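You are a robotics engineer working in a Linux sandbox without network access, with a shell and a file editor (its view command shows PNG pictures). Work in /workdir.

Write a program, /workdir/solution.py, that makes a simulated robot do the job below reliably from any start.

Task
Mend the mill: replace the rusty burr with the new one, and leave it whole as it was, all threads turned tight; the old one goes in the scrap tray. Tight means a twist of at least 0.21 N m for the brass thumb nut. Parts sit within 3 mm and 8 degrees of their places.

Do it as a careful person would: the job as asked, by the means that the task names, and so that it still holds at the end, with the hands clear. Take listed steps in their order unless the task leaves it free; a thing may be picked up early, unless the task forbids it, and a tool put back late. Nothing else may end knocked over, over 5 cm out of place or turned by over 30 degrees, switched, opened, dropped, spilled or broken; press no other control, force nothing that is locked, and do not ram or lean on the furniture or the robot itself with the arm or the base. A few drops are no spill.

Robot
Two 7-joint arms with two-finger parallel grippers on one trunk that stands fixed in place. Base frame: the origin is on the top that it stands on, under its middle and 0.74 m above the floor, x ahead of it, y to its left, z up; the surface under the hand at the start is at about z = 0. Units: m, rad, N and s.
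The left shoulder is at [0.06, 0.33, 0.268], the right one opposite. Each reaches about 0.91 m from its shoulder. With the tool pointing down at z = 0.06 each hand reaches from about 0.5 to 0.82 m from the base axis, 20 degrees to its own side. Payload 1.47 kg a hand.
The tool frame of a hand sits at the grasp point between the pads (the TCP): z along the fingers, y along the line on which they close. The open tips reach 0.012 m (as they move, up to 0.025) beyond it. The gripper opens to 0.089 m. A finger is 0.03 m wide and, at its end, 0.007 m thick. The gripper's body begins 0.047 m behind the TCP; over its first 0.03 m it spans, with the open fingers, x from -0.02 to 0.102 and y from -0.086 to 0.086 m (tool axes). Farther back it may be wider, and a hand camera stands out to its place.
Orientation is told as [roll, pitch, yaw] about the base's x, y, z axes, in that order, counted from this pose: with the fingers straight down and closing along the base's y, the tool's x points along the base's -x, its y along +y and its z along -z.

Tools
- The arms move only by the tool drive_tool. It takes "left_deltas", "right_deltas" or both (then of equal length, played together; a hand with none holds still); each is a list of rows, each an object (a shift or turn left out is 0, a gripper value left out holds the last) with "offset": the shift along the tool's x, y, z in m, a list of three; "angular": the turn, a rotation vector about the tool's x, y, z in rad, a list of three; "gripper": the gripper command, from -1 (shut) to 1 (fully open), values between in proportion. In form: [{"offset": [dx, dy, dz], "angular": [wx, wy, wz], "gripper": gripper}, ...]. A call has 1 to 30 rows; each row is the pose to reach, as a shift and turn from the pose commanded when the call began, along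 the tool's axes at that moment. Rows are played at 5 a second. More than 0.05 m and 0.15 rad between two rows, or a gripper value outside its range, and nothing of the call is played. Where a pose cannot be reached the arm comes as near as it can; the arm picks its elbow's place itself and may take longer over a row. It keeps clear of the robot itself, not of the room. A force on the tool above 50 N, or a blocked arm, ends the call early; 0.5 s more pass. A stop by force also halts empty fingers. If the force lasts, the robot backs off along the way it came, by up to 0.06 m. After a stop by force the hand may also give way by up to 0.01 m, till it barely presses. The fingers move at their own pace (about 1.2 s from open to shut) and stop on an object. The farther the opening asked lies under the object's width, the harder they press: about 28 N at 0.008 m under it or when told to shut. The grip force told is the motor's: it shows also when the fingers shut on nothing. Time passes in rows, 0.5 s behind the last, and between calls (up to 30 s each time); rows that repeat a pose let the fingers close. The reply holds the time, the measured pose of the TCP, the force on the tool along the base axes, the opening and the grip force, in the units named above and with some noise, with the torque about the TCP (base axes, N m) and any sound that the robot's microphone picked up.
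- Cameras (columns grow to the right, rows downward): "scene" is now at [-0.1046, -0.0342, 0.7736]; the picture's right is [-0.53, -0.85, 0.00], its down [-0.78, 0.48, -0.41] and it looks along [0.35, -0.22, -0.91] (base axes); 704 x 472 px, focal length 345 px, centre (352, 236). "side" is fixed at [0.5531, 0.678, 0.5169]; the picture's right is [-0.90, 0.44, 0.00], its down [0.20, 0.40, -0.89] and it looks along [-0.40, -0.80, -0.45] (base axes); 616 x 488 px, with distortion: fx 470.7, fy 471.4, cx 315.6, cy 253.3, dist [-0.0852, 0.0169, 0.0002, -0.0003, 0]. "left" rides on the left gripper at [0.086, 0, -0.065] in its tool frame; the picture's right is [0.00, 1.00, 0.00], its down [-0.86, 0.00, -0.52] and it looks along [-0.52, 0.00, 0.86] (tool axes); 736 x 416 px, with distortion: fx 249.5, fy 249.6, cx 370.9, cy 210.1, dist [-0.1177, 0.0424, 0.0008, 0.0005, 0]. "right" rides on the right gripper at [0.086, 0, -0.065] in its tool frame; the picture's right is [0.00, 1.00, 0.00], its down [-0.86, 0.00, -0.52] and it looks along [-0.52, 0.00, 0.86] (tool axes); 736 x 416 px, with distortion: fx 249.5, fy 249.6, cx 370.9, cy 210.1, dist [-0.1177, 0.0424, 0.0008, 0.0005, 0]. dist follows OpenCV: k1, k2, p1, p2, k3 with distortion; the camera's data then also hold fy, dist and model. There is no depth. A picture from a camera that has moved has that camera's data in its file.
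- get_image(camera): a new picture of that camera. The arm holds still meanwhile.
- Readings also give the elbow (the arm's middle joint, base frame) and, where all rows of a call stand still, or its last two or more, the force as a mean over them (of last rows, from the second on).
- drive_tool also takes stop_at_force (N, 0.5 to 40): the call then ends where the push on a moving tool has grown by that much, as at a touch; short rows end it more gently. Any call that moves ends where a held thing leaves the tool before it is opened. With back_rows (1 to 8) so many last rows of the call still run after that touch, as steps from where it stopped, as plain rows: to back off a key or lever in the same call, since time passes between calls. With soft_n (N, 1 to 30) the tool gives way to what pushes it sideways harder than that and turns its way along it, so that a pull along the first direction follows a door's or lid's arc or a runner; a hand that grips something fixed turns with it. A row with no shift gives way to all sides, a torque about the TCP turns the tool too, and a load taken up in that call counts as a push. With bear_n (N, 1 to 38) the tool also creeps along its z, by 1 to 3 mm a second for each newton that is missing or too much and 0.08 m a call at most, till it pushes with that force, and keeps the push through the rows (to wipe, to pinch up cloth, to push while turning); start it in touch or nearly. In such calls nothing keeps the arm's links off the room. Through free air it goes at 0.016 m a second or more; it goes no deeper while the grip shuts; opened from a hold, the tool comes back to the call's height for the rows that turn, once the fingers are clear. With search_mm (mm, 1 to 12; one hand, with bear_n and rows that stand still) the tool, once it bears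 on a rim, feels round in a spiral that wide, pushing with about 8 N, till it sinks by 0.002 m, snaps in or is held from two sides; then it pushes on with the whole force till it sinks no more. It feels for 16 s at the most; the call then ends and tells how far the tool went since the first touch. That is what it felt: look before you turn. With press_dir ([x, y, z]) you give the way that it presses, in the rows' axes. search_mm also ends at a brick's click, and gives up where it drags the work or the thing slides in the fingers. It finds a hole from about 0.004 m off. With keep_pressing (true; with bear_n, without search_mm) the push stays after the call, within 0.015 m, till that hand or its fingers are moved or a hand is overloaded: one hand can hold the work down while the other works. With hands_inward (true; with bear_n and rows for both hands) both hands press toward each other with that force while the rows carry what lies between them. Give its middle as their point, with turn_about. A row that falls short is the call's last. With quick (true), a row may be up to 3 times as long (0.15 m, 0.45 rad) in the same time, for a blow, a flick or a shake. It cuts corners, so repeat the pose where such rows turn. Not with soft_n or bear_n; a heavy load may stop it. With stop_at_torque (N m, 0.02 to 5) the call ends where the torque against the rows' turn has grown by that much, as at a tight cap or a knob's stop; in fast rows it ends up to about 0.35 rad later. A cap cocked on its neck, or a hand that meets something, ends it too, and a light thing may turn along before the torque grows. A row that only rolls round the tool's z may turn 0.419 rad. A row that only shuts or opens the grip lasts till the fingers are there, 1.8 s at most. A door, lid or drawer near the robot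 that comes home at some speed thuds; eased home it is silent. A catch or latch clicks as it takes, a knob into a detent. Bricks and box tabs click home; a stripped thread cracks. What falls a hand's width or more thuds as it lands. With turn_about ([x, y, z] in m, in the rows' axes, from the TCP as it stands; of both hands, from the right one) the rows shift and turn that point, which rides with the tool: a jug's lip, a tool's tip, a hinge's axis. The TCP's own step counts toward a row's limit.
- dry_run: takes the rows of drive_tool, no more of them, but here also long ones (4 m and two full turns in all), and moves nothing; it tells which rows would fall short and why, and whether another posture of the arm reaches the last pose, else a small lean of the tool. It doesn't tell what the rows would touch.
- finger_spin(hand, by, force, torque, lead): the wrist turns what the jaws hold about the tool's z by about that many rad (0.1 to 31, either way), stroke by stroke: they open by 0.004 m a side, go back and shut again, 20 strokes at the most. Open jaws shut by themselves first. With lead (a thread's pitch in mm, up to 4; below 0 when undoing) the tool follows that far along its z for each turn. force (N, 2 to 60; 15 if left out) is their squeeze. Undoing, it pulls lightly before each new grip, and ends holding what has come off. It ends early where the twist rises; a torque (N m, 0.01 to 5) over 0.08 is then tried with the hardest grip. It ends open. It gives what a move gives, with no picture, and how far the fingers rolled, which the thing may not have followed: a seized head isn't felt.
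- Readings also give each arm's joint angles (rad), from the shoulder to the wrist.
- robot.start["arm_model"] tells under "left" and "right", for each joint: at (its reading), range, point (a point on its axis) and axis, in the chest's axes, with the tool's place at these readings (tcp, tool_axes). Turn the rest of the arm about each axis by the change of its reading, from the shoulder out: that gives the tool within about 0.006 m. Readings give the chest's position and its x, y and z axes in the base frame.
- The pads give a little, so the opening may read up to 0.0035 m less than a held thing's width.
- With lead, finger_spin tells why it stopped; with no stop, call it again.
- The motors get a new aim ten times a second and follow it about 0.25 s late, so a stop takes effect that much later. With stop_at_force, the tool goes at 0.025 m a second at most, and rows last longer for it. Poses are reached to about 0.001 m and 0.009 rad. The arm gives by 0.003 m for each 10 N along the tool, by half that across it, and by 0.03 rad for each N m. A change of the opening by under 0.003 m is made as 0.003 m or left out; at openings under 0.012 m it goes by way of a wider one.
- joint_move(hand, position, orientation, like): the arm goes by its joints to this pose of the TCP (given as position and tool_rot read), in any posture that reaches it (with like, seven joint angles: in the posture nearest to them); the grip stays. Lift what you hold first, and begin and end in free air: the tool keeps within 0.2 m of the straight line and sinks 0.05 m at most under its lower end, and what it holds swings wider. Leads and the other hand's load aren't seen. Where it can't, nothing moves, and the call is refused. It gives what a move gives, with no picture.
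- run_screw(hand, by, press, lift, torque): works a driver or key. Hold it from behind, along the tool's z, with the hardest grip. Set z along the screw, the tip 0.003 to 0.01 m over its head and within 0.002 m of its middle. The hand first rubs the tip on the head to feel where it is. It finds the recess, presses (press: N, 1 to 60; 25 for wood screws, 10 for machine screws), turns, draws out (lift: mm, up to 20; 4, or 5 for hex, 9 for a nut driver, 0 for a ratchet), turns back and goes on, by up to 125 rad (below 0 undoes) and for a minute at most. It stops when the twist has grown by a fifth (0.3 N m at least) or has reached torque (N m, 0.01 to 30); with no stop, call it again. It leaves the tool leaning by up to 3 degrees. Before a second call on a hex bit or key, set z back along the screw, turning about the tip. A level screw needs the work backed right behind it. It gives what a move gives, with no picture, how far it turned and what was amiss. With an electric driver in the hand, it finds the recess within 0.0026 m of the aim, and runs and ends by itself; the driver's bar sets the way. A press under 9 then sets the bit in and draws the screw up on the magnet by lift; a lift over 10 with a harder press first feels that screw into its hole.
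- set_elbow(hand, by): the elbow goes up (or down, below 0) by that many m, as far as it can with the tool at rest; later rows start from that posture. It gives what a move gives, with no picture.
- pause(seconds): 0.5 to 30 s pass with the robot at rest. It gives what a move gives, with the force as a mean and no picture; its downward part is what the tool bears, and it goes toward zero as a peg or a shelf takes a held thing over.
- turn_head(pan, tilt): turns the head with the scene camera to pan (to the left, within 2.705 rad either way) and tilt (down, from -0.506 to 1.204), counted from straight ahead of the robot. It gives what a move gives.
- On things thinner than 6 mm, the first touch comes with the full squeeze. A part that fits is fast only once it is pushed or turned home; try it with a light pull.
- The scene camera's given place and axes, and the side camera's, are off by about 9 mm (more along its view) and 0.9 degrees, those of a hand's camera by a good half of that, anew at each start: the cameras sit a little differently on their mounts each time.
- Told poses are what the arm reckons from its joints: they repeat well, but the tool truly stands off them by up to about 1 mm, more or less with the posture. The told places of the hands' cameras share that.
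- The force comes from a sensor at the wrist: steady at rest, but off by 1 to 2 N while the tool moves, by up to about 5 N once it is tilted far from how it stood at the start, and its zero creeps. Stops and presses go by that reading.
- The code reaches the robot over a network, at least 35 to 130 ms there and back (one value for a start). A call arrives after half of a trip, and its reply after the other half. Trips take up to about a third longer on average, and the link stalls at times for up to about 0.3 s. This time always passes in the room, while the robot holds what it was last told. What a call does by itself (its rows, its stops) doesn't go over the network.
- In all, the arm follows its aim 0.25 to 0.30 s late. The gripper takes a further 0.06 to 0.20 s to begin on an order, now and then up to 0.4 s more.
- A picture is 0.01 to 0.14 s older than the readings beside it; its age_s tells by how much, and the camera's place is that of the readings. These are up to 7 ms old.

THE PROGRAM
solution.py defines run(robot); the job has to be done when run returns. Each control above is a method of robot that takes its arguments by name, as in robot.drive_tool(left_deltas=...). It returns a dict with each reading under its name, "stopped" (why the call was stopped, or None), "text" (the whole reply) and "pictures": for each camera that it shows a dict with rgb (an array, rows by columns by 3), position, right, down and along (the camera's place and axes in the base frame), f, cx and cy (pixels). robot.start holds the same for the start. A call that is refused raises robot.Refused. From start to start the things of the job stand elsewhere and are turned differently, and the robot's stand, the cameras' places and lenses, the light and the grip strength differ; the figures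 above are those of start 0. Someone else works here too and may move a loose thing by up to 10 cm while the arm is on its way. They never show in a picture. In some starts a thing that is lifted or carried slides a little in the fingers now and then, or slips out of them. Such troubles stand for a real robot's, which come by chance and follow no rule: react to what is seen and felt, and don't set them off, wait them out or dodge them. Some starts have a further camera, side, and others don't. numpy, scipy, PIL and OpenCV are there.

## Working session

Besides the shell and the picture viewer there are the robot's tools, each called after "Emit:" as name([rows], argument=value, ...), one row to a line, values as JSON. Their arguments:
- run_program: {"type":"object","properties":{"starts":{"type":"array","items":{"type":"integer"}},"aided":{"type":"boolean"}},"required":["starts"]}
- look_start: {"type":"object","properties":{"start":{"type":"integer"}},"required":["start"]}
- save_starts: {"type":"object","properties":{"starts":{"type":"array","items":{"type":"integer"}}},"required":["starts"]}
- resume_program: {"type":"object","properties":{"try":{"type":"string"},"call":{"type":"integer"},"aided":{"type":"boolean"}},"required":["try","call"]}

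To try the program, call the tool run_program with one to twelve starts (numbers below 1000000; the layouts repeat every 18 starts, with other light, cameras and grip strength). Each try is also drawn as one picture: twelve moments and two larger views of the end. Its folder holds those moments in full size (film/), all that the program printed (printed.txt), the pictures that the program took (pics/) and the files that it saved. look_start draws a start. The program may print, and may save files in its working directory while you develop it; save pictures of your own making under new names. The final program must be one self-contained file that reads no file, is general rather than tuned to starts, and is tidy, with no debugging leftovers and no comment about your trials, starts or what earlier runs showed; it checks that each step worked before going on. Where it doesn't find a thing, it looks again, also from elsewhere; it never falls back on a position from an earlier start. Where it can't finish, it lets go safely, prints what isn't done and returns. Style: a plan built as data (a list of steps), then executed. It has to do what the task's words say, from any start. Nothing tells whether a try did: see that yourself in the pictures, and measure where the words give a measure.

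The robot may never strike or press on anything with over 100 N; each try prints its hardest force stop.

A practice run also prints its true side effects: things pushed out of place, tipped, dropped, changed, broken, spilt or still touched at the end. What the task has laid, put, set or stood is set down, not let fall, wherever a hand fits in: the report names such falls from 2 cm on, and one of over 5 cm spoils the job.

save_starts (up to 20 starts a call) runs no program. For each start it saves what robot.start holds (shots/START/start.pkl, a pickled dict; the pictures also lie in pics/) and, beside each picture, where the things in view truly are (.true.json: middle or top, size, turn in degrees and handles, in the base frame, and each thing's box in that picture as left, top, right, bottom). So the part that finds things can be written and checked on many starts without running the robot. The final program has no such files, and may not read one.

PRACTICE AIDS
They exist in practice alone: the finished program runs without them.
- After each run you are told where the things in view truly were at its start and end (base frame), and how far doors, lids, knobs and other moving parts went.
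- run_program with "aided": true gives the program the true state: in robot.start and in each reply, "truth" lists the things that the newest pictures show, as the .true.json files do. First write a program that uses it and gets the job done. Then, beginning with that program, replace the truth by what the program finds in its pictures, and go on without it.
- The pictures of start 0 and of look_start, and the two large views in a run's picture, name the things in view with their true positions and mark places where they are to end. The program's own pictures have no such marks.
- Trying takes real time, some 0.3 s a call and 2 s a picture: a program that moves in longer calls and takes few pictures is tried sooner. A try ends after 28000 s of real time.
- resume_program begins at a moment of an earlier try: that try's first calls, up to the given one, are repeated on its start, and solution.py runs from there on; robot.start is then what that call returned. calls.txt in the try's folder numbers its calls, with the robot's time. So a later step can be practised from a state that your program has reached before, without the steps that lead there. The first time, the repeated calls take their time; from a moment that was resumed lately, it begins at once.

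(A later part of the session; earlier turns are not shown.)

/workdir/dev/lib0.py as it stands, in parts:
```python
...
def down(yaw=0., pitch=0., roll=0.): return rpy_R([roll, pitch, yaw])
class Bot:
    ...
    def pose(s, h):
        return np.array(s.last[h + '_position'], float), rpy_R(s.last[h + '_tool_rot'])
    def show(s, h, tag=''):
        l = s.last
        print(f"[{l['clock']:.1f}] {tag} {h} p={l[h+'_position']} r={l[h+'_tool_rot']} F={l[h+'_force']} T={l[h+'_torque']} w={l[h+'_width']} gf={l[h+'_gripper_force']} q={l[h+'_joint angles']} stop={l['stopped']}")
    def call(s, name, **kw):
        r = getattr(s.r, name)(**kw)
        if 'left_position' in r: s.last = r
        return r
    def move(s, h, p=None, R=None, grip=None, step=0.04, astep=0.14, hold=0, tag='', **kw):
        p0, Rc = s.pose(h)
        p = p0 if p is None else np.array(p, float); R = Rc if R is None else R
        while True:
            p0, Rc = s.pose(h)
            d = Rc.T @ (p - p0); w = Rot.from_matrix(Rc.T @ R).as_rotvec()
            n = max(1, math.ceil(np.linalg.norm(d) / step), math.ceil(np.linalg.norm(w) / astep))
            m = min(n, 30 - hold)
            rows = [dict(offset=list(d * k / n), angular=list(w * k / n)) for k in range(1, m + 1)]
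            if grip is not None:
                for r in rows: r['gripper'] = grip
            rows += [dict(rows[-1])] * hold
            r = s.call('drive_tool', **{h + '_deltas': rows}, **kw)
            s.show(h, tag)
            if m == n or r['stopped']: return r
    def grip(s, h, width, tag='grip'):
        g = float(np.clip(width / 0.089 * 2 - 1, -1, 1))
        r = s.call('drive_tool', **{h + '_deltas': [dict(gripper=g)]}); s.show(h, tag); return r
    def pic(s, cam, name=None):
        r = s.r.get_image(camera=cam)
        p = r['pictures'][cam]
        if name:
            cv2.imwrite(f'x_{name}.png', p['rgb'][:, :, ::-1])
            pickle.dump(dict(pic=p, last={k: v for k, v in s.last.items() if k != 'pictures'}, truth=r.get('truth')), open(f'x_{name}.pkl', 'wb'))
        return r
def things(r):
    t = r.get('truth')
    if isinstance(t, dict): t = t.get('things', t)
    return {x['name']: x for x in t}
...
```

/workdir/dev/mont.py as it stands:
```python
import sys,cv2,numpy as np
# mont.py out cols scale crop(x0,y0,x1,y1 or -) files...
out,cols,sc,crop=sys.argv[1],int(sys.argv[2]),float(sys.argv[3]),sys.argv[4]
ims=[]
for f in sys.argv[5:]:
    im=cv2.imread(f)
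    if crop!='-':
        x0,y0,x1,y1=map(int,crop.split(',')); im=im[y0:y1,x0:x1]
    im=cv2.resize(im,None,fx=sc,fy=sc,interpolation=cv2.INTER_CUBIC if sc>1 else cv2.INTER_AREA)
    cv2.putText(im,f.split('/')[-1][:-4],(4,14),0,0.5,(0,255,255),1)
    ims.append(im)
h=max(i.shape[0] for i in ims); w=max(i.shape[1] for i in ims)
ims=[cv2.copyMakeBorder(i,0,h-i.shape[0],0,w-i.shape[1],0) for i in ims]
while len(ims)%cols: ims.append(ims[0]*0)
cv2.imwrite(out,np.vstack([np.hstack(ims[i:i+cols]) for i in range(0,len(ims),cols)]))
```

Emit:
run_program(starts=[7], aided=true)

```text
start 7: the program ran to its end; ended at 70 s after 38 calls; force stops 0; side effects: none; picture: runs/003_start7/film.png
truly, at the start (base frame, m): coffee mill middle [0.309, -0.104, 0.083], turned -75.0 degrees; new burr middle [0.368, -0.341, 0.029], turned 75.0 degrees; mill crank middle [0.318, -0.141, 0.161], turned -75.0 degrees; brass thumb nut middle [0.309, -0.104, 0.162], turned -75.0 degrees; rusty burr middle [0.309, -0.104, 0.123], turned -75.0 degrees; scrap top [0.34, -0.49, 0.004], turned -90.0 degrees; scrap tray middle [0.34, -0.49, 0.013], turned -90.0 degrees; leaflet middle [0.588, 0.157, 0.133], turned -104.0 degrees
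truly, at the end (base frame, m): coffee mill middle [0.309, -0.104, 0.083], turned -75.0 degrees; new burr middle [0.368, -0.341, 0.029], turned 75.0 degrees; mill crank middle [0.319, -0.142, 0.16], turned -74.0 degrees; brass thumb nut middle [0.309, -0.104, 0.164], turned -92.0 degrees; rusty burr middle [0.309, -0.104, 0.123], turned -75.0 degrees; scrap top [0.34, -0.49, 0.004], turned -90.0 degrees; leaflet middle [0.588, 0.157, 0.133], turned -104.0 degrees; scrap tray middle [0.34, -0.49, 0.013], turned -90.0 degrees
0.499] F=[0.2, 0.0, 0.2] T=[-0.01, 0.03, 0.0] w=0.0 gf=22.5 q=[-0.785, 0.248, 0.545, 2.431, -0.271, 0.511, 2.623] stop=None
[35.3] touch 0.0 right p=[0.4698, -0.4201, 0.0244] r=[-0.003, 0.0, 0.499] F=[-0.3, -0.1, 1.0] T=[0.03, 0.02, 0.01] w=0.0 gf=22.8 q=[-0.768, 0.274, 0.524, 2.429, -0.297, 0.49, 2.644] stop=stopped in row 5 (right hand): the force on the tool changed by as much as was asked; the commanded pose now lies on the row's line, as far along as the tool got
   >> ["right joints allow a turn about the tool's z of: [0.524, -6.283]", "stopped in row 5 (right hand): the force on the tool changed by as much as was asked; the commanded pose now lies on the row's line, as far along as the tool got"]
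[36.4]  right p=[0.4698, -0.4201, 0.0244] r=[-0.003, 0.0, 0.499] F=[0.1, -0.2, 0.2] T=[0.01, 0.0, 0.0] w=0.0 gf=22.5 q=[-0.768, 0.272, 0.524, 2.429, -0.297, 0.49, 2.646] stop=None
[37.3]  right p=[0.4693, -0.42, 0.0323] r=[-0.003, 0.0, 0.499] F=[0.0, -0.2, 0.1] T=[0.03, 0.0, -0.01] w=0.0 gf=22.6 q=[-0.778, 0.246, 0.539, 2.433, -0.265, 0.51, 2.621] stop=None
[39.6]  right p=[0.4698, -0.4206, 0.3006] r=[-0.003, -0.002, 0.499] F=[0.0, 0.2, 0.0] T=[-0.03, 0.0, 0.0] w=0.0536 gf=0.0 q=[-0.796, -0.237, 0.52, 2.047, 0.12, 1.3, 2.321] stop=None
[42.1]  right p=[0.3089, -0.1035, 0.2503] r=[-0.002, 0.0, 0.299] F=[0.2, -0.2, 0.2] T=[0.04, 0.03, 0.0] w=0.0536 gf=0.0 q=[-0.499, -0.918, 0.92, 2.368, 0.686, 1.473, 2.936] stop=None
[43.5]  right p=[0.3091, -0.1043, 0.1806] r=[0.003, 0.002, 0.299] F=[0.1, -0.1, 0.2] T=[0.02, 0.02, 0.0] w=0.0536 gf=0.1 q=[-0.497, -0.902, 1.061, 2.513, 0.796, 1.292, 2.908] stop=None
     coffee mill [0.309, -0.104, 0.083] -75.0 0 [0.0, 0.165]
     new burr [0.368, -0.341, 0.029] 75.0 0 [0.0, 0.057]
     mill crank [0.318, -0.141, 0.161] -75.0 0 [0.14, 0.182]
     brass thumb nut [0.309, -0.104, 0.162] -75.0 0 [0.154, 0.171]
     rusty burr [0.309, -0.104, 0.123] -75.0 0 [0.094, 0.151]
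     scrap None -90.0 None None
     leaflet [0.588, 0.157, 0.133] -104.0 0 [0.0, 0.265]
     scrap tray [0.34, -0.49, 0.013] -90.0 0 [0.0, 0.025]
[69.5]  right p=[0.3082, -0.1034, 0.1813] r=[-0.005, -0.009, -3.123] F=[0.0, -0.5, -0.1] T=[0.08, 0.0, 0.0] w=0.0447 gf=0.0 q=[0.15, -0.468, 0.552, 2.564, 0.293, 1.009, 0.473] stop=None
   >> ['fingers rolled: -6.004', 'strokes: 3']
     coffee mill [0.309, -0.104, 0.083] -75.0 0 [0.0, 0.165]
     mill crank [0.319, -0.142, 0.16] -74.0 3 [0.136, 0.183]
     brass thumb nut [0.309, -0.104, 0.164] -92.0 0 [0.155, 0.172]
```

```bash
cd /workdir; grep -v '>>' runs/003_start7/printed.txt | sed 's/q=.*stop/stop/' | cut -c1-170 | head -36; cat runs/003_start7/calls.txt | tail -5; R=runs/003_start7; python3 dev/mont.py v/m.png 2 1 - $R/x_pre.png $R/x_spin1.png $R/x_w30.png $R/x_w0.png
```

```text
[2.4]  left p=[0.2998, 0.2504, 0.3997] r=[-0.002, 0.0, 0.0] F=[-0.1, -0.2, -0.1] T=[0.03, -0.03, 0.01] w=0.0889 gf=0.1 stop=None
[5.1]  right p=[0.4701, -0.4193, 0.0404] r=[-0.004, 0.004, 0.499] F=[0.0, -0.1, 0.3] T=[0.03, -0.01, 0.0] w=0.0889 gf=0.1 stop=None
[6.0] grip right p=[0.4696, -0.4201, 0.0401] r=[-0.003, 0.0, 0.499] F=[-0.1, -0.3, 0.2] T=[0.04, -0.03, 0.0] w=0.0889 gf=0.1 stop=None
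[8.9] touch 0.088 right p=[0.4699, -0.4207, 0.0124] r=[-0.003, 0.0, 0.499] F=[0.0, 0.2, 0.8] T=[0.02, 0.0, -0.01] w=0.0889 gf=0.0 stopped in row 11 (right hand): the forc
[10.0]  right p=[0.4698, -0.4209, 0.0125] r=[-0.003, 0.0, 0.499] F=[-0.2, -0.2, 0.5] T=[0.06, -0.03, 0.0] w=0.0889 gf=0.1 stop=None
[10.9]  right p=[0.47, -0.4189, 0.0323] r=[-0.003, 0.0, 0.499] F=[0.2, -0.2, -0.2] T=[0.03, 0.02, -0.01] w=0.0889 gf=0.1 stop=None
[12.5] grip right p=[0.4704, -0.4189, 0.0324] r=[-0.005, 0.0, 0.499] F=[0.3, -0.2, -0.1] T=[0.02, 0.05, 0.0] w=0.0601 gf=0.0 stop=None
[14.5] touch 0.06 right p=[0.4701, -0.4207, 0.0212] r=[-0.003, 0.0, 0.499] F=[0.1, -0.3, 1.2] T=[0.06, 0.04, 0.01] w=0.0601 gf=0.2 stopped in row 6 (right hand): the forc
[15.6]  right p=[0.4705, -0.4189, 0.0212] r=[-0.003, 0.0, 0.499] F=[0.3, 0.1, 0.8] T=[0.02, 0.04, 0.0] w=0.0601 gf=0.5 stop=None
[16.6]  right p=[0.4692, -0.4201, 0.0325] r=[-0.003, 0.0, 0.499] F=[0.0, -0.3, 0.1] T=[0.04, 0.0, 0.0] w=0.0601 gf=0.0 stop=None
[18.2] grip right p=[0.4694, -0.4202, 0.0326] r=[-0.005, 0.0, 0.499] F=[0.1, -0.4, -0.1] T=[0.06, 0.0, 0.0] w=0.04 gf=0.1 stop=None
[19.9] touch 0.04 right p=[0.4699, -0.4206, 0.0242] r=[-0.003, 0.0, 0.499] F=[-0.2, 0.3, 1.0] T=[-0.04, -0.01, 0.01] w=0.04 gf=0.8 stopped in row 5 (right hand): the forc
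[21.0]  right p=[0.4698, -0.4206, 0.0242] r=[-0.003, 0.0, 0.499] F=[-0.2, 0.1, 0.7] T=[0.01, -0.02, 0.0] w=0.04 gf=0.4 stop=None
[21.9]  right p=[0.4704, -0.4202, 0.033] r=[-0.005, 0.0, 0.499] F=[0.2, 0.1, 0.2] T=[-0.02, 0.02, 0.0] w=0.04 gf=0.0 stop=None
[23.8] grip right p=[0.4705, -0.4202, 0.0328] r=[-0.005, 0.0, 0.499] F=[0.0, 0.2, 0.1] T=[-0.02, 0.0, -0.01] w=0.0299 gf=0.0 stop=None
[25.4] touch 0.03 right p=[0.4703, -0.4208, 0.0251] r=[-0.003, 0.0, 0.499] F=[0.5, 0.0, 0.9] T=[0.02, 0.04, -0.01] w=0.0299 gf=0.0 stopped in row 5 (right hand): the forc
[26.5]  right p=[0.4701, -0.4209, 0.0251] r=[-0.003, 0.0, 0.499] F=[0.3, -0.1, 0.6] T=[0.03, 0.04, 0.0] w=0.0299 gf=0.0 stop=None
[27.4]  right p=[0.47, -0.4194, 0.0327] r=[-0.003, 0.0, 0.499] F=[-0.1, -0.2, 0.3] T=[0.04, -0.02, -0.01] w=0.0299 gf=0.1 stop=None
[28.6] grip right p=[0.47, -0.4194, 0.0326] r=[-0.003, 0.0, 0.499] F=[0.0, 0.0, 0.0] T=[0.01, -0.01, 0.0] w=0.02 gf=0.1 stop=None
[30.1] touch 0.02 right p=[0.4705, -0.4192, 0.0254] r=[-0.003, 0.0, 0.499] F=[0.0, -0.3, 0.6] T=[0.05, -0.04, 0.0] w=0.02 gf=0.1 stopped in row 5 (right hand): the force 
[31.3]  right p=[0.4704, -0.4192, 0.0255] r=[-0.003, 0.0, 0.499] F=[0.1, -0.2, 0.3] T=[0.03, 0.01, 0.01] w=0.02 gf=0.1 stop=None
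[32.2]  right p=[0.4688, -0.42, 0.0325] r=[-0.003, 0.0, 0.499] F=[0.2, -0.1, 0.2] T=[0.02, 0.03, 0.0] w=0.02 gf=0.1 stop=None
[33.6] grip right p=[0.4697, -0.4207, 0.0325] r=[-0.003, 0.0, 0.499] F=[0.2, 0.0, 0.2] T=[-0.01, 0.03, 0.0] w=0.0 gf=22.5 stop=None
[35.3] touch 0.0 right p=[0.4698, -0.4201, 0.0244] r=[-0.003, 0.0, 0.499] F=[-0.3, -0.1, 1.0] T=[0.03, 0.02, 0.01] w=0.0 gf=22.8 stopped in row 5 (right hand): the force 
[36.4]  right p=[0.4698, -0.4201, 0.0244] r=[-0.003, 0.0, 0.499] F=[0.1, -0.2, 0.2] T=[0.01, 0.0, 0.0] w=0.0 gf=22.5 stop=None
[37.3]  right p=[0.4693, -0.42, 0.0323] r=[-0.003, 0.0, 0.499] F=[0.0, -0.2, 0.1] T=[0.03, 0.0, -0.01] w=0.0 gf=22.6 stop=None
[39.6]  right p=[0.4698, -0.4206, 0.3006] r=[-0.003, -0.002, 0.499] F=[0.0, 0.2, 0.0] T=[-0.03, 0.0, 0.0] w=0.0536 gf=0.0 stop=None
[42.1]  right p=[0.3089, -0.1035, 0.2503] r=[-0.002, 0.0, 0.299] F=[0.2, -0.2, 0.2] T=[0.04, 0.03, 0.0] w=0.0536 gf=0.0 stop=None
[43.5]  right p=[0.3091, -0.1043, 0.1806] r=[0.003, 0.002, 0.299] F=[0.1, -0.1, 0.2] T=[0.02, 0.02, 0.0] w=0.0536 gf=0.1 stop=None
     coffee mill [0.309, -0.104, 0.083] -75.0 0 [0.0, 0.165]
     new burr [0.368, -0.341, 0.029] 75.0 0 [0.0, 0.057]
     mill crank [0.318, -0.141, 0.161] -75.0 0 [0.14, 0.182]
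     brass thumb nut [0.309, -0.104, 0.162] -75.0 0 [0.154, 0.171]
     rusty burr [0.309, -0.104, 0.123] -75.0 0 [0.094, 0.151]
     scrap None -90.0 None None
     leaflet [0.588, 0.157, 0.133] -104.0 0 [0.0, 0.265]
34 42.1 s drive_tool
35 43.5 s drive_tool
36 43.7 s get_image
37 69.5 s finger_spin
38 69.6 s get_image
```

View /workdir/v/m.png

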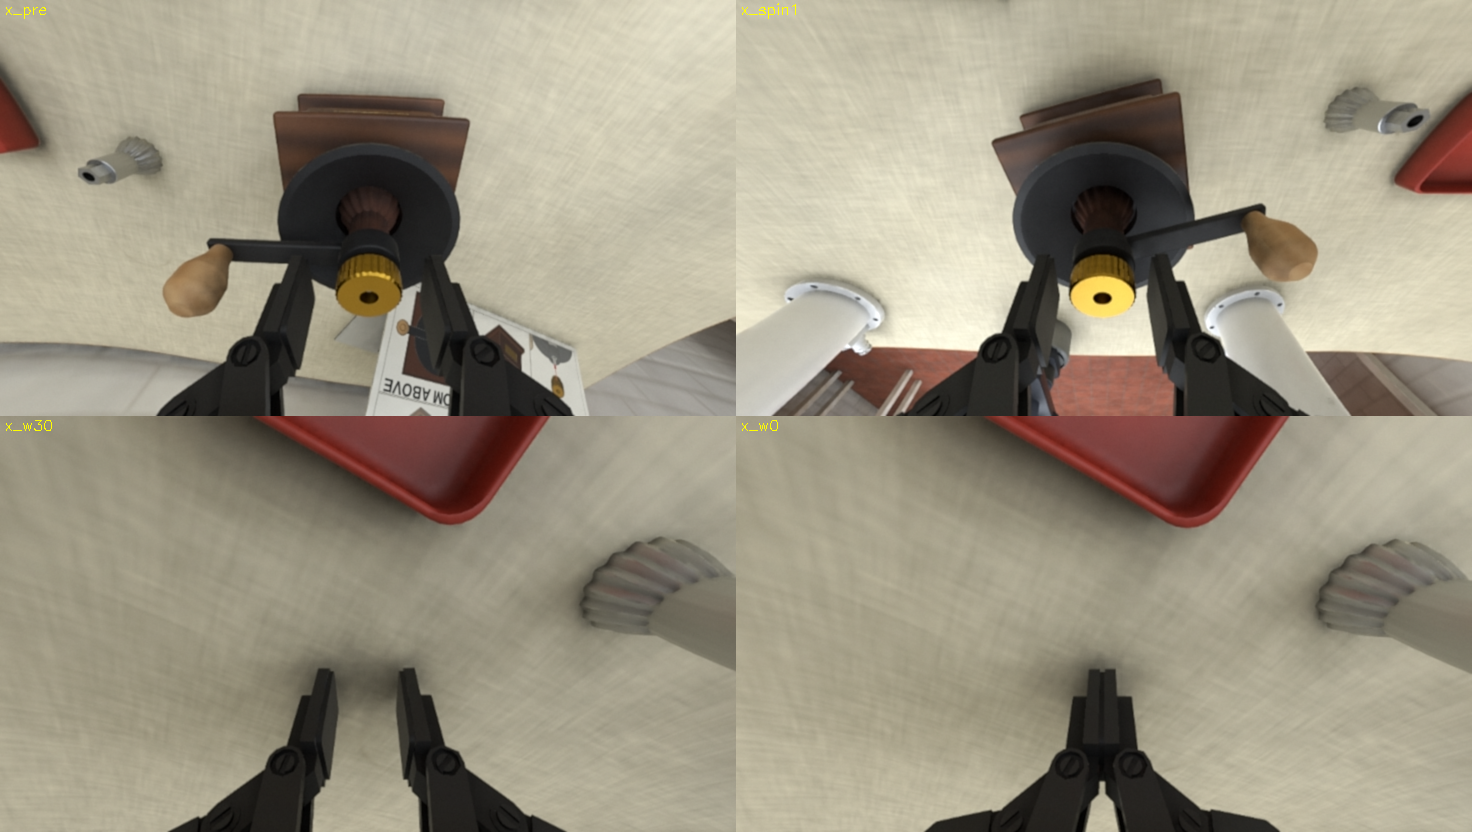

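```bash
cd /workdir; cat >> dev/lib0.py <<'EOF'
def tt(r, *names):
    for n, t in things(r).items():
        if not names or any(k in n for k in names): print('    ', n, t.get('centre'), t.get('yaw'), t.get('tilt'), t.get('foot_top_z'))
def extra(r):
    print('   >>', [l for l in r['text'].split('\n') if not l.startswith(('left_', 'right_', 'chest', 'clock'))])
EOF
cat > dev/e3.py <<'EOF'
def run(robot):
    b = Bot(robot) if 'left_position' in robot.start else None
    h = 'right'
    for i in range(8):
        r = b.call('finger_spin', hand=h, by=-6.28, force=15, lead=-1.3); b.show(h); extra(r)
        tt(b.pic(h, f'spin{i}'), 'nut', 'mill')
        if r[h+'_width'] < 0.033: break
EOF
cat dev/lib0.py dev/e3.py > solution.py
```

```text
(no output)
```

Emit:
resume_program(try="runs/003_start7", call=37, aided=true)

```text
start 7: the program ran to its end; ended at 253 s after 12 calls; force stops 0; side effects: cm nut is still touched; picture: runs/004_start7/film.png
truly, at the start (base frame, m): coffee mill middle [0.309, -0.104, 0.083], turned -75.0 degrees; new burr middle [0.368, -0.341, 0.029], turned 75.0 degrees; mill crank middle [0.318, -0.141, 0.161], turned -75.0 degrees; brass thumb nut middle [0.309, -0.104, 0.162], turned -75.0 degrees; rusty burr middle [0.309, -0.104, 0.123], turned -75.0 degrees; scrap top [0.34, -0.49, 0.004], turned -90.0 degrees; scrap tray middle [0.34, -0.49, 0.013], turned -90.0 degrees; leaflet middle [0.588, 0.157, 0.133], turned -104.0 degrees
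truly, at the end (base frame, m): coffee mill middle [0.309, -0.104, 0.083], turned -75.0 degrees; new burr middle [0.368, -0.341, 0.029], turned 75.0 degrees; mill crank middle [0.319, -0.143, 0.158], turned -75.0 degrees; brass thumb nut middle [0.308, -0.104, 0.176], turned 152.0 degrees; rusty burr middle [0.309, -0.104, 0.123], turned -75.0 degrees; scrap top [0.34, -0.49, 0.004], turned -90.0 degrees; leaflet middle [0.588, 0.157, 0.133], turned -104.0 degrees; scrap tray middle [0.34, -0.49, 0.013], turned -90.0 degrees
0.009, 2.562, -0.002, 0.983, -2.419] stop=None
   >> ['fingers rolled: -6.283', 'strokes: 3']
     coffee mill [0.309, -0.104, 0.083] -75.0 0 [0.0, 0.165]
     mill crank [0.318, -0.143, 0.158] -75.0 6 [0.132, 0.185]
     brass thumb nut [0.309, -0.104, 0.165] -93.0 0 [0.156, 0.173]
[130.3]  right p=[0.3081, -0.1035, 0.1834] r=[-0.007, 0.007, 0.01] F=[0.1, -0.2, 0.1] T=[0.04, 0.01, 0.0] w=0.0447 gf=0.1 q=[0.784, -0.396, -0.042, 2.56, -0.021, 0.986, -2.395] stop=None
   >> ['fingers rolled: -6.283', 'strokes: 3']
     coffee mill [0.309, -0.104, 0.083] -75.0 0 [0.0, 0.165]
     mill crank [0.319, -0.143, 0.158] -75.0 6 [0.131, 0.185]
     brass thumb nut [0.309, -0.104, 0.166] -94.0 0 [0.158, 0.175]
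[164.5]  right p=[0.3086, -0.1036, 0.1839] r=[-0.009, 0.0, 0.005] F=[0.1, -0.2, 0.1] T=[0.02, 0.01, 0.0] w=0.0447 gf=0.2 q=[0.803, -0.4, -0.058, 2.562, -0.035, 0.986, -2.377] stop=None
   >> ['fingers rolled: -6.283', 'strokes: 3']
     coffee mill [0.309, -0.104, 0.083] -75.0 0 [0.0, 0.165]
     mill crank [0.319, -0.143, 0.158] -75.0 6 [0.131, 0.185]
     brass thumb nut [0.309, -0.104, 0.167] -95.0 0 [0.159, 0.176]
[199.2]  right p=[0.3084, -0.1035, 0.1851] r=[-0.007, 0.003, 0.0] F=[0.4, 0.1, -0.3] T=[-0.01, 0.04, 0.0] w=0.0447 gf=0.0 q=[1.456, -0.511, -0.667, 2.546, -0.36, 1.045, -2.1] stop=None
   >> ['fingers rolled: -6.283', 'strokes: 3']
     coffee mill [0.309, -0.104, 0.083] -75.0 0 [0.0, 0.165]
     mill crank [0.319, -0.143, 0.158] -75.0 6 [0.131, 0.185]
     brass thumb nut [0.309, -0.104, 0.169] -96.0 0 [0.16, 0.177]
[233.6]  right p=[0.3086, -0.1034, 0.1863] r=[-0.012, -0.002, 0.003] F=[0.3, 0.4, -0.1] T=[-0.06, 0.04, 0.0] w=0.0447 gf=0.1 q=[1.454, -0.51, -0.66, 2.543, -0.363, 1.051, -2.098] stop=None
   >> ['fingers rolled: -6.283', 'strokes: 3']
     coffee mill [0.309, -0.104, 0.083] -75.0 0 [0.0, 0.165]
     mill crank [0.319, -0.143, 0.158] -75.0 6 [0.131, 0.185]
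     brass thumb nut [0.309, -0.104, 0.17] -97.0 0 [0.161, 0.178]
[252.8]  right p=[0.3078, -0.1041, 0.1921] r=[-0.011, 0.01, 1.225] F=[0.3, 0.2, -0.9] T=[-0.02, 0.04, 0.0] w=0.0296 gf=27.6 q=[1.911, -0.827, -0.998, 2.499, -0.716, 1.276, -3.009] stop=it has come off its thread and is still held
   >> ['fingers rolled: -4.363', 'strokes: 2', 'stopped: it has come off its thread and is still held']
     coffee mill [0.309, -0.104, 0.083] -75.0 0 [0.0, 0.165]
     mill crank [0.319, -0.143, 0.158] -75.0 6 [0.131, 0.185]
     brass thumb nut [0.308, -0.104, 0.176] 152.0 1 [0.167, 0.185]
```

```bash
cd /workdir; ls runs; cat runs/004_start7/calls.txt | tail -15; R=runs/004_start7; python3 dev/mont.py v/m.png 2 1 - $R/x_spin4.png $R/x_spin5.png
```

```text
002_start0
003_start7
004_start7
35 43.5 s drive_tool
36 43.7 s get_image
37 69.5 s finger_spin
38 95.2 s finger_spin
39 95.3 s get_image
40 130.3 s finger_spin
41 130.4 s get_image
42 164.5 s finger_spin
43 164.6 s get_image
44 199.2 s finger_spin
45 199.3 s get_image
46 233.6 s finger_spin
47 233.7 s get_image
48 252.8 s finger_spin
49 252.9 s get_image
```

View /workdir/v/m.png

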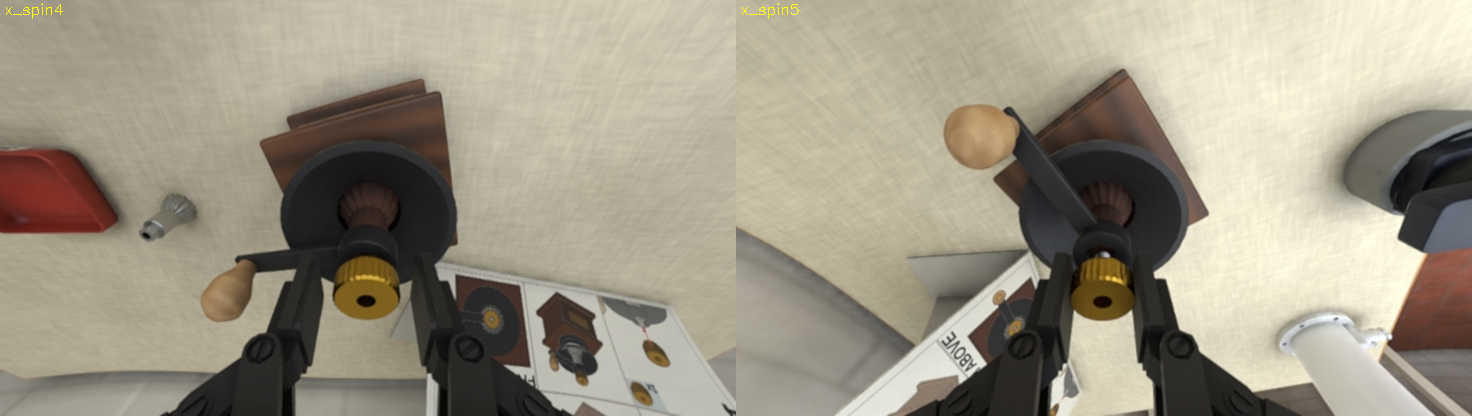

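```bash
cd /workdir; python3 - <<'EOF'
s=open('dev/lib0.py').read()
a=s.index("    def move(s, h"); b=s.index("    def grip(s, h")
s=s[:a]+'''    def sync(s, h): s.cmd[h] = s.pose(h)
    def move(s, h, p=None, R=None, grip=None, step=0.04, astep=0.14, hold=0, tag='', quiet=False, **kw):
        p0, Rc = s.cmd[h]
        p = p0 if p is None else np.array(p, float); R = Rc if R is None else R
        while True:
            p0, Rc = s.cmd[h]
            d = Rc.T @ (p - p0); w = Rot.from_matrix(Rc.T @ R).as_rotvec()
            n = max(1, math.ceil(np.linalg.norm(d) / step), math.ceil(np.linalg.norm(w) / astep))
            m = min(n, 30 - hold)
            rows = [dict(offset=list(d * k / n), angular=list(w * k / n)) for k in range(1, m + 1)]
            if grip is not None:
                for r in rows: r['gripper'] = grip
            rows += [dict(rows[-1])] * hold
            r = s.call('drive_tool', **{h + '_deltas': rows}, **kw)
            s.cmd[h] = (p0 + Rc @ d * m / n, Rc @ Rot.from_rotvec(w * m / n).as_matrix())
            e = s.pose(h)[0] - s.cmd[h][0]
            if not quiet: s.show(h, tag + f' e={np.round(e*1000,1)}')
            if r['stopped'] or np.linalg.norm(e) > 0.004 or 'bear_n' in kw: s.sync(h)
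            if m == n or r['stopped']: return r
    def rel(s, h, d, **kw): return s.move(h, s.cmd[h][0] + np.array(d, float), **kw)
'''+s[b:]
s=s.replace("""q={l[h+'_joint angles']} stop={l['stopped']}")""","""q7={l[h+'_joint angles'][6]} stop={str(l['stopped'])[:90]}")""")
open('dev/lib0.py','w').write(s)
EOF
cat > dev/e4.py <<'EOF'
def run(robot):
    b = Bot(robot)
    h = 'right'
    m = np.array([0.309, -0.104]); yaw = math.radians(-75)
    b.rel(h, [0, 0, 0.05])
    b.move(h, [0.42, -0.22, 0.24], down(1.2))
    b.move(h, [0.42, -0.22, 0.035])
    tt(b.pic(h, 'nut_held'), 'nut')
    r = b.rel(h, [0, 0, -0.02], step=0.002, stop_at_force=3)
    b.grip(h, 0.05)
    b.rel(h, [0, 0, 0.06]); tt(b.pic(h, 'nut_down'), 'nut')
    b.rel(h, [0, 0, 0.15])
    # crank: fingers close across the arm, camera opposite the knob
    b.move(h, [m[0], m[1], 0.25], down(yaw + math.pi))
    b.move(h, [m[0], m[1], 0.21], hold=2); tt(b.pic(h, 'nonut'), 'crank')
    b.move(h, [m[0], m[1], 0.167], hold=2); tt(b.pic(h, 'nonut2'), 'crank')
    b.grip(h, 0.0); tt(b.pic(h, 'crank_grip'), 'crank', 'rusty')
    b.rel(h, [0, 0, 0.03], step=0.003, stop_at_force=10); tt(b.pic(h, 'crank_up'), 'crank', 'rusty')
    b.rel(h, [0, 0, 0.04]); b.call('pause', seconds=1); b.show(h); tt(b.pic(h, 'crank_up2'), 'crank', 'rusty')
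    b.move(h, [0.45, -0.12, 0.24])
    b.move(h, [0.45, -0.12, 0.045])
    r = b.rel(h, [0, 0, -0.03], step=0.002, stop_at_force=3); tt(b.pic(h, 'crank_touch'), 'crank')
    b.grip(h, 0.055)
    b.rel(h, [0, 0, 0.06]); tt(b.pic(h, 'crank_down'), 'crank')
    b.rel(h, [0, 0, 0.15])
    b.move(h, [m[0], m[1], 0.25], down(yaw + math.pi/2))
    b.move(h, [m[0], m[1], 0.19], hold=2); tt(b.pic(h, 'nocrank'), 'rusty')
    b.grip(h, 0.04)
    b.move(h, [m[0], m[1], 0.15], hold=2, stop_at_force=5); tt(b.pic(h, 'nocrank2'), 'rusty')
    b.grip(h, 0.0); tt(b.pic(h, 'burr_grip'), 'rusty')
    b.rel(h, [0, 0, 0.08], step=0.004, stop_at_force=10); tt(b.pic(h, 'burr_up'), 'rusty', 'coffee')
    b.rel(h, [0, 0, 0.02]); b.call('pause', seconds=1); b.show(h)
    b.move(h, [0.34, -0.49, 0.25]); b.move(h, [0.34, -0.49, 0.08])
    r = b.rel(h, [0, 0, -0.04], step=0.003, stop_at_force=3); tt(b.pic(h, 'burr_tray'), 'rusty')
    b.grip(h, 0.05)
    b.move(h, [0.34, -0.49, 0.25])
    b.move(h, [m[0], m[1], 0.25])
    b.move(h, [m[0], m[1], 0.2], hold=2); tt(b.pic(h, 'empty'))
    b.move(h, [m[0], m[1], 0.2], down(1.8), hold=2); b.pic(h, 'empty2')
EOF
cat dev/lib0.py dev/e4.py > solution.py
```

```text
(no output)
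```

Emit:
resume_program(try="runs/004_start7", call=48, aided=true)

```text
start 7: the program ran to its end; ended at 321 s after 52 calls; force stops 0; side effects: none; picture: runs/005_start7/film.png
truly, at the start (base frame, m): coffee mill middle [0.309, -0.104, 0.083], turned -75.0 degrees; new burr middle [0.368, -0.341, 0.029], turned 75.0 degrees; mill crank middle [0.318, -0.141, 0.161], turned -75.0 degrees; brass thumb nut middle [0.309, -0.104, 0.162], turned -75.0 degrees; rusty burr middle [0.309, -0.104, 0.123], turned -75.0 degrees; scrap top [0.34, -0.49, 0.004], turned -90.0 degrees; scrap tray middle [0.34, -0.49, 0.013], turned -90.0 degrees; leaflet middle [0.588, 0.157, 0.133], turned -104.0 degrees
truly, at the end (base frame, m): coffee mill middle [0.309, -0.104, 0.083], turned -75.0 degrees; new burr middle [0.368, -0.341, 0.029], turned 75.0 degrees; mill crank middle [0.353, -0.513, 0.038], turned -69.0 degrees; brass thumb nut middle [0.486, -0.248, 0.009], turned -6.0 degrees; rusty burr middle [0.308, -0.104, 0.123], turned -75.0 degrees; scrap top [0.34, -0.49, 0.004], turned -90.0 degrees; leaflet middle [0.588, 0.157, 0.133], turned -104.0 degrees; scrap tray middle [0.34, -0.49, 0.013], turned -90.0 degrees
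 0.123] -75.0 1 [0.094, 0.152]
[298.6]  e=[-0.6  0.5  0. ] right p=[0.3102, -0.104, 0.2477] r=[-0.004, -0.005, 0.26] F=[0.4, 0.1, -1.0] T=[0.04, 0.07, 0.0] w=0.0299 gf=27.7 q7=-1.63 stop=None
     coffee mill [0.309, -0.104, 0.083] -75.0 0 [0.0, 0.165]
     rusty burr [0.308, -0.104, 0.123] -75.0 0 [0.094, 0.151]
[299.7]  e=[-0.8 -0.1  0.2] right p=[0.31, -0.1046, 0.2679] r=[-0.004, -0.005, 0.26] F=[0.1, 0.1, -1.3] T=[0.04, 0.03, 0.0] w=0.0299 gf=27.6 q7=-1.634 stop=None
[301.3]  right p=[0.3101, -0.1045, 0.2677] r=[-0.004, -0.005, 0.26] F=[0.1, 0.4, -1.2] T=[0.0, 0.01, -0.01] w=0.0299 gf=27.9 q7=-1.634 stop=None
[304.8]  e=[ 1.   0.3 -1.2] right p=[0.341, -0.4897, 0.2488] r=[0.0, -0.005, 0.262] F=[0.1, 0.4, -0.9] T=[-0.01, 0.02, 0.0] w=0.0299 gf=27.6 q7=-2.686 stop=None
[306.5]  e=[ 0.9  0.9 -0.7] right p=[0.3409, -0.4891, 0.0793] r=[0.0, -0.005, 0.262] F=[0.1, 0.4, -1.1] T=[-0.01, 0.01, -0.01] w=0.0299 gf=27.6 q7=-2.937 stop=None
[309.0]  e=[ 1.2  1.4 18.4] right p=[0.3412, -0.4886, 0.0584] r=[0.002, -0.004, 0.262] F=[0.0, 0.2, -0.8] T=[0.02, 0.01, 0.0] w=0.0291 gf=28.1 q7=-2.955 stop=stopped in row 10 (right hand): the force on the tool changed by as much as was asked; the
     rusty burr [0.308, -0.104, 0.123] -75.0 0 [0.094, 0.151]
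[311.5] grip right p=[0.3405, -0.4892, 0.0585] r=[0.0, -0.004, 0.262] F=[0.2, 0.0, 0.3] T=[0.0, 0.02, 0.0] w=0.0497 gf=0.1 q7=-2.958 stop=None
[313.3]  e=[-0.7  0.2  0.7] right p=[0.3393, -0.4898, 0.2507] r=[0.0, -0.005, 0.262] F=[0.3, 0.0, -0.4] T=[0.0, 0.02, 0.0] w=0.0497 gf=0.1 q7=-2.929 stop=None
[316.0]  e=[-2.   0.1 -1.4] right p=[0.307, -0.1039, 0.2486] r=[-0.004, -0.002, 0.262] F=[0.4, 0.4, 0.1] T=[-0.05, 0.04, -0.01] w=0.0497 gf=0.0 q7=-2.138 stop=None
[317.5]  e=[-1.5 -0.8 -0.7] right p=[0.3075, -0.1048, 0.1993] r=[0.0, -0.004, 0.262] F=[0.3, 0.2, 0.0] T=[-0.03, 0.03, 0.0] w=0.0497 gf=0.1 q7=-2.135 stop=None
     coffee mill [0.309, -0.104, 0.083] -75.0 0 [0.0, 0.165]
     new burr [0.368, -0.341, 0.029] 75.0 0 [0.0, 0.057]
     mill crank [0.353, -0.513, 0.038] -69.0 15 [0.003, 0.072]
     brass thumb nut [0.486, -0.248, 0.009] -6.0 180 [0.0, 0.017]
     rusty burr [0.308, -0.104, 0.123] -75.0 0 [0.094, 0.151]
     scrap None -90.0 None None
     leaflet [0.588, 0.157, 0.133] -104.0 0 [0.0, 0.265]
     scrap tray [0.34, -0.49, 0.013] -90.0 0 [0.0, 0.025]
[321.1]  e=[-0.7 -0.3 -1.1] right p=[0.3083, -0.1043, 0.1989] r=[0.0, 0.005, 1.803] F=[0.2, 0.1, 0.1] T=[-0.02, 0.02, -0.01] w=0.0497 gf=0.1 q7=-3.061 stop=None
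```

```bash
cd /workdir; head -48 runs/005_start7/printed.txt | cut -c1-210;  R=runs/005_start7; python3 dev/mont.py v/m.png 3 1.2 160,60,580,416 $R/x_nut_held.png $R/x_nut_down.png $R/x_nonut.png $R/x_nonut2.png $R/x_crank_grip.png $R/x_crank_up.png $R/x_nocrank.png $R/x_burr_up.png $R/x_empty.png
```

```text
[253.9]  e=[ 0.1 -0.3 -0.2] right p=[0.3079, -0.1041, 0.2418] r=[-0.011, 0.012, 1.225] F=[0.4, 0.4, -1.1] T=[-0.06, 0.04, 0.0] w=0.0296 gf=28.3 q7=-2.95 stop=None
[255.6]  e=[ 0.7 -0.1 -0.2] right p=[0.4207, -0.2201, 0.2398] r=[0.004, -0.004, 1.203] F=[0.3, 0.5, -0.9] T=[-0.07, 0.03, 0.0] w=0.0296 gf=28.3 q7=-3.063 stop=None
[257.3]  e=[-0.8  1.7 68.4] right p=[0.4192, -0.2183, 0.1034] r=[0.003, 0.0, 1.194] F=[0.3, 0.3, -1.1] T=[-0.04, 0.04, 0.01] w=0.0296 gf=27.4 q7=-3.06 stop=None
     brass thumb nut [0.419, -0.218, 0.087] 151.0 1 [0.079, 0.096]
[259.9]  e=[-1.4  1.6  5.3] right p=[0.4178, -0.2167, 0.0887] r=[0.002, 0.003, 1.187] F=[0.1, 0.1, -1.0] T=[-0.01, 0.0, 0.01] w=0.0296 gf=27.4 q7=-3.061 stop=None
[261.2] grip right p=[0.4178, -0.2166, 0.0887] r=[-0.005, 0.008, 1.187] F=[0.1, 0.2, -0.1] T=[-0.02, 0.0, 0.0] w=0.0497 gf=0.1 q7=-3.058 stop=None
[262.2]  e=[-0.3 -0.2  0.5] right p=[0.4175, -0.2169, 0.1492] r=[-0.007, 0.009, 1.185] F=[0.3, 0.1, -0.2] T=[-0.02, 0.04, -0.01] w=0.0497 gf=0.0 q7=-3.023 stop=None
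     brass thumb nut [0.486, -0.248, 0.009] -6.0 180 [0.0, 0.017]
[263.9]  e=[-0.6  1.   0.5] right p=[0.4172, -0.2157, 0.2992] r=[-0.005, 0.007, 1.187] F=[0.2, 0.3, -0.2] T=[-0.05, 0.01, 0.0] w=0.0497 gf=0.0 q7=-2.998 stop=None
[265.5]  e=[-0.7  0.7 -1.1] right p=[0.3083, -0.1033, 0.2489] r=[-0.002, 0.004, 1.834] F=[0.4, 0.1, -0.3] T=[0.0, 0.05, 0.0] w=0.0497 gf=0.0 q7=-3.061 stop=None
[267.1]  e=[-0.2  0.6 -1.1] right p=[0.3088, -0.1034, 0.2089] r=[0.0, 0.004, 1.832] F=[0.1, 0.1, 0.1] T=[-0.02, 0.02, 0.0] w=0.0497 gf=0.1 q7=-3.063 stop=None
     mill crank [0.319, -0.143, 0.158] -75.0 6 [0.131, 0.185]
[268.1]  e=[-1.   0.2 26.2] right p=[0.308, -0.1038, 0.1932] r=[0.0, 0.004, 1.832] F=[0.4, 0.0, 0.1] T=[0.0, 0.06, 0.0] w=0.0497 gf=0.0 q7=-3.067 stop=None
     mill crank [0.319, -0.143, 0.158] -75.0 6 [0.131, 0.185]
[270.0] grip right p=[0.3081, -0.1038, 0.1935] r=[0.0, 0.004, 1.832] F=[0.3, 0.2, 0.3] T=[-0.02, 0.04, 0.0] w=0.0 gf=20.1 q7=-3.067 stop=None
     mill crank [0.319, -0.143, 0.158] -75.0 6 [0.131, 0.185]
     rusty burr [0.309, -0.104, 0.123] -75.0 0 [0.094, 0.151]
[272.8]  e=[-0.1  0.3  0.8] right p=[0.3079, -0.1035, 0.224] r=[-0.002, 0.004, 1.832] F=[0.1, 0.3, -0.3] T=[-0.04, 0.0, 0.0] w=0.0 gf=20.1 q7=-3.061 stop=None
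     mill crank [0.319, -0.143, 0.158] -75.0 6 [0.131, 0.185]
     rusty burr [0.309, -0.104, 0.123] -75.0 0 [0.094, 0.151]
[273.9]  e=[-0.4  1.1  0.9] right p=[0.3076, -0.1027, 0.2641] r=[0.0, 0.004, 1.832] F=[0.1, 0.1, -0.2] T=[-0.02, 0.01, 0.0] w=0.0 gf=19.7 q7=-3.056 stop=None
[275.5]  right p=[0.3077, -0.1029, 0.2637] r=[0.0, 0.004, 1.832] F=[-0.1, 0.3, -0.3] T=[-0.04, -0.02, 0.0] w=0.0 gf=20.3 q7=-3.056 stop=None
     mill crank [0.319, -0.143, 0.158] -75.0 6 [0.131, 0.185]
     rusty burr [0.309, -0.104, 0.123] -75.0 0 [0.094, 0.151]
[276.8]  e=[-100.    11.1   16.8] right p=[0.35, -0.1089, 0.2568] r=[0.003, 0.005, 1.824] F=[0.2, 0.2, 0.4] T=[-0.03, 0.02, 0.0] w=0.0 gf=20.4 q7=-3.056 stop=None
[277.6]  e=[-100.    11.   209.7] right p=[0.35, -0.109, 0.2547] r=[0.0, 0.009, 1.824] F=[0.3, 0.3, 0.3] T=[-0.04, 0.05, 0.0] w=0.0 gf=20.4 q7=-3.06 stop=None
[279.3]  e=[-1.7  0.7 23.2] right p=[0.3483, -0.1083, 0.2479] r=[0.002, 0.007, 1.826] F=[0.2, 0.5, 0.0] T=[-0.08, 0.02, 0.0] w=0.0 gf=20.5 q7=-3.063 stop=None
     mill crank [0.319, -0.143, 0.158] -75.0 6 [0.131, 0.185]
[281.1] grip right p=[0.3489, -0.1092, 0.2479] r=[0.005, 0.008, 1.825] F=[0.1, 0.0, -0.3] T=[0.0, 0.0, 0.01] w=0.0551 gf=0.0 q7=-3.063 stop=None
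[282.3]  e=[ 0.  -0.1 -0.3] right p=[0.3483, -0.1084, 0.3076] r=[0.005, 0.01, 1.825] F=[-0.1, 0.2, 0.2] T=[-0.02, -0.02, 0.0] w=0.0551 gf=0.1 q7=-3.063 stop=None
     mill crank [0.319, -0.143, 0.158] -75.0 6 [0.131, 0.185]
[283.7]  e=[ -1.2  -0.1 -45.5] right p=[0.3471, -0.1084, 0.4124] r=[0.009, 0.009, 1.817] F=[0.0, 0.3, 0.1] T=[-0.03, -0.01, 0.0] w=0.0551 gf=0.2 q7=-3.058 stop=None
[286.8]  e=[ 0.9 -0.6 -0.4] right p=[0.3099, -0.1046, 0.2496] r=[-0.007, -0.002, 0.265] F=[0.2, 0.3, 0.0] T=[-0.04, 0.02, 0.0] w=0.0551 gf=0.0 q7=-1.616 stop=None
[288.3]  e=[ 1.1 -0.1 -0.8] right p=[0.3101, -0.1041, 0.1892] r=[-0.005, -0.005, 0.26] F=[0.2, 0.2, 0.4] T=[-0.03, 0.02, 0.01] w=0.0551 gf=0.0 q7=-1.623 stop=None
     rusty burr [0.309, -0.104, 0.123] -75.0 0 [0.094, 0.151]
[289.9] grip right p=[0.3101, -0.104, 0.1893] r=[-0.005, -0.005, 0.26] F=[0.0, 0.2, 0.1] T=[-0.04, -0.01, 0.01] w=0.0395 gf=0.1 q7=-1.623 stop=None
[291.9]  e=[ 1.8 -0.5 17.7] right p=[0.3108, -0.1045, 0.1677] r=[-0.005, -0.005, 0.26] F=[-0.4, 0.0, 0.7] T=[-0.05, 0.0, -0.01] w=0.0395 gf=0.3 q7=-1.644 stop=stopped in row 1 (right hand): the force on the too
     rusty burr [0.309, -0.104, 0.123] -75.0 0 [0.094, 0.151]
[293.7] grip right p=[0.3108, -0.1038, 0.1692] r=[-0.004, -0.007, 0.26] F=[-0.1, 1.1, 3.2] T=[-0.01, 0.02, -0.01] w=0.0299 gf=27.9 q7=-1.644 stop=None
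     rusty burr [0.309, -0.104, 0.123] -75.0 1 [0.094, 0.152]
[298.6]  e=[-0.6  0.5  0. ] right p=[0.3102, -0.104, 0.2477] r=[-0.004, -0.005, 0.26] F=[0.4, 0.1, -1.0] T=[0.04, 0.07, 0.0] w=0.0299 gf=27.7 q7=-1.63 stop=None
     coffee mill [0.309, -0.104, 0.083] -75.0 0 [0.0, 0.165]
     rusty burr [0.308, -0.104, 0.123] -75.0 0 [0.094, 0.151]
[299.7]  e=[-0.8 -0.1  0.2] right p=[0.31, -0.1046, 0.2679] r=[-0.004, -0.005, 0.26] F=[0.1, 0.1, -1.3] T=[0.04, 0.03, 0.0] w=0.0299 gf=27.6 q7=-1.634 stop=None
[301.3]  right p=[0.3101, -0.1045, 0.2677] r=[-0.004, -0.005, 0.26] F=[0.1, 0.4, -1.2] T=[0.0, 0.01, -0.01] w=0.0299 gf=27.9 q7=-1.634 stop=None
[304.8]  e=[ 1.   0.3 -1.2] right p=[0.341, -0.4897, 0.2488] r=[0.0, -0.005, 0.262] F=[0.1, 0.4, -0.9] T=[-0.01, 0.02, 0.0] w=0.0299 gf=27.6 q7=-2.686 stop=None
[306.5]  e=[ 0.9  0.9 -0.7] right p=[0.3409, -0.4891, 0.0793] r=[0.0, -0.005, 0.262] F=[0.1, 0.4, -1.1] T=[-0.01, 0.01, -0.01] w=0.0299 gf=27.6 q7=-2.937 stop=None
[309.0]  e=[ 1.2  1.4 18.4] right p=[0.3412, -0.4886, 0.0584] r=[0.002, -0.004, 0.262] F=[0.0, 0.2, -0.8] T=[0.02, 0.01, 0.0] w=0.0291 gf=28.1 q7=-2.955 stop=stopped in row 10 (right hand): the force on the too
```

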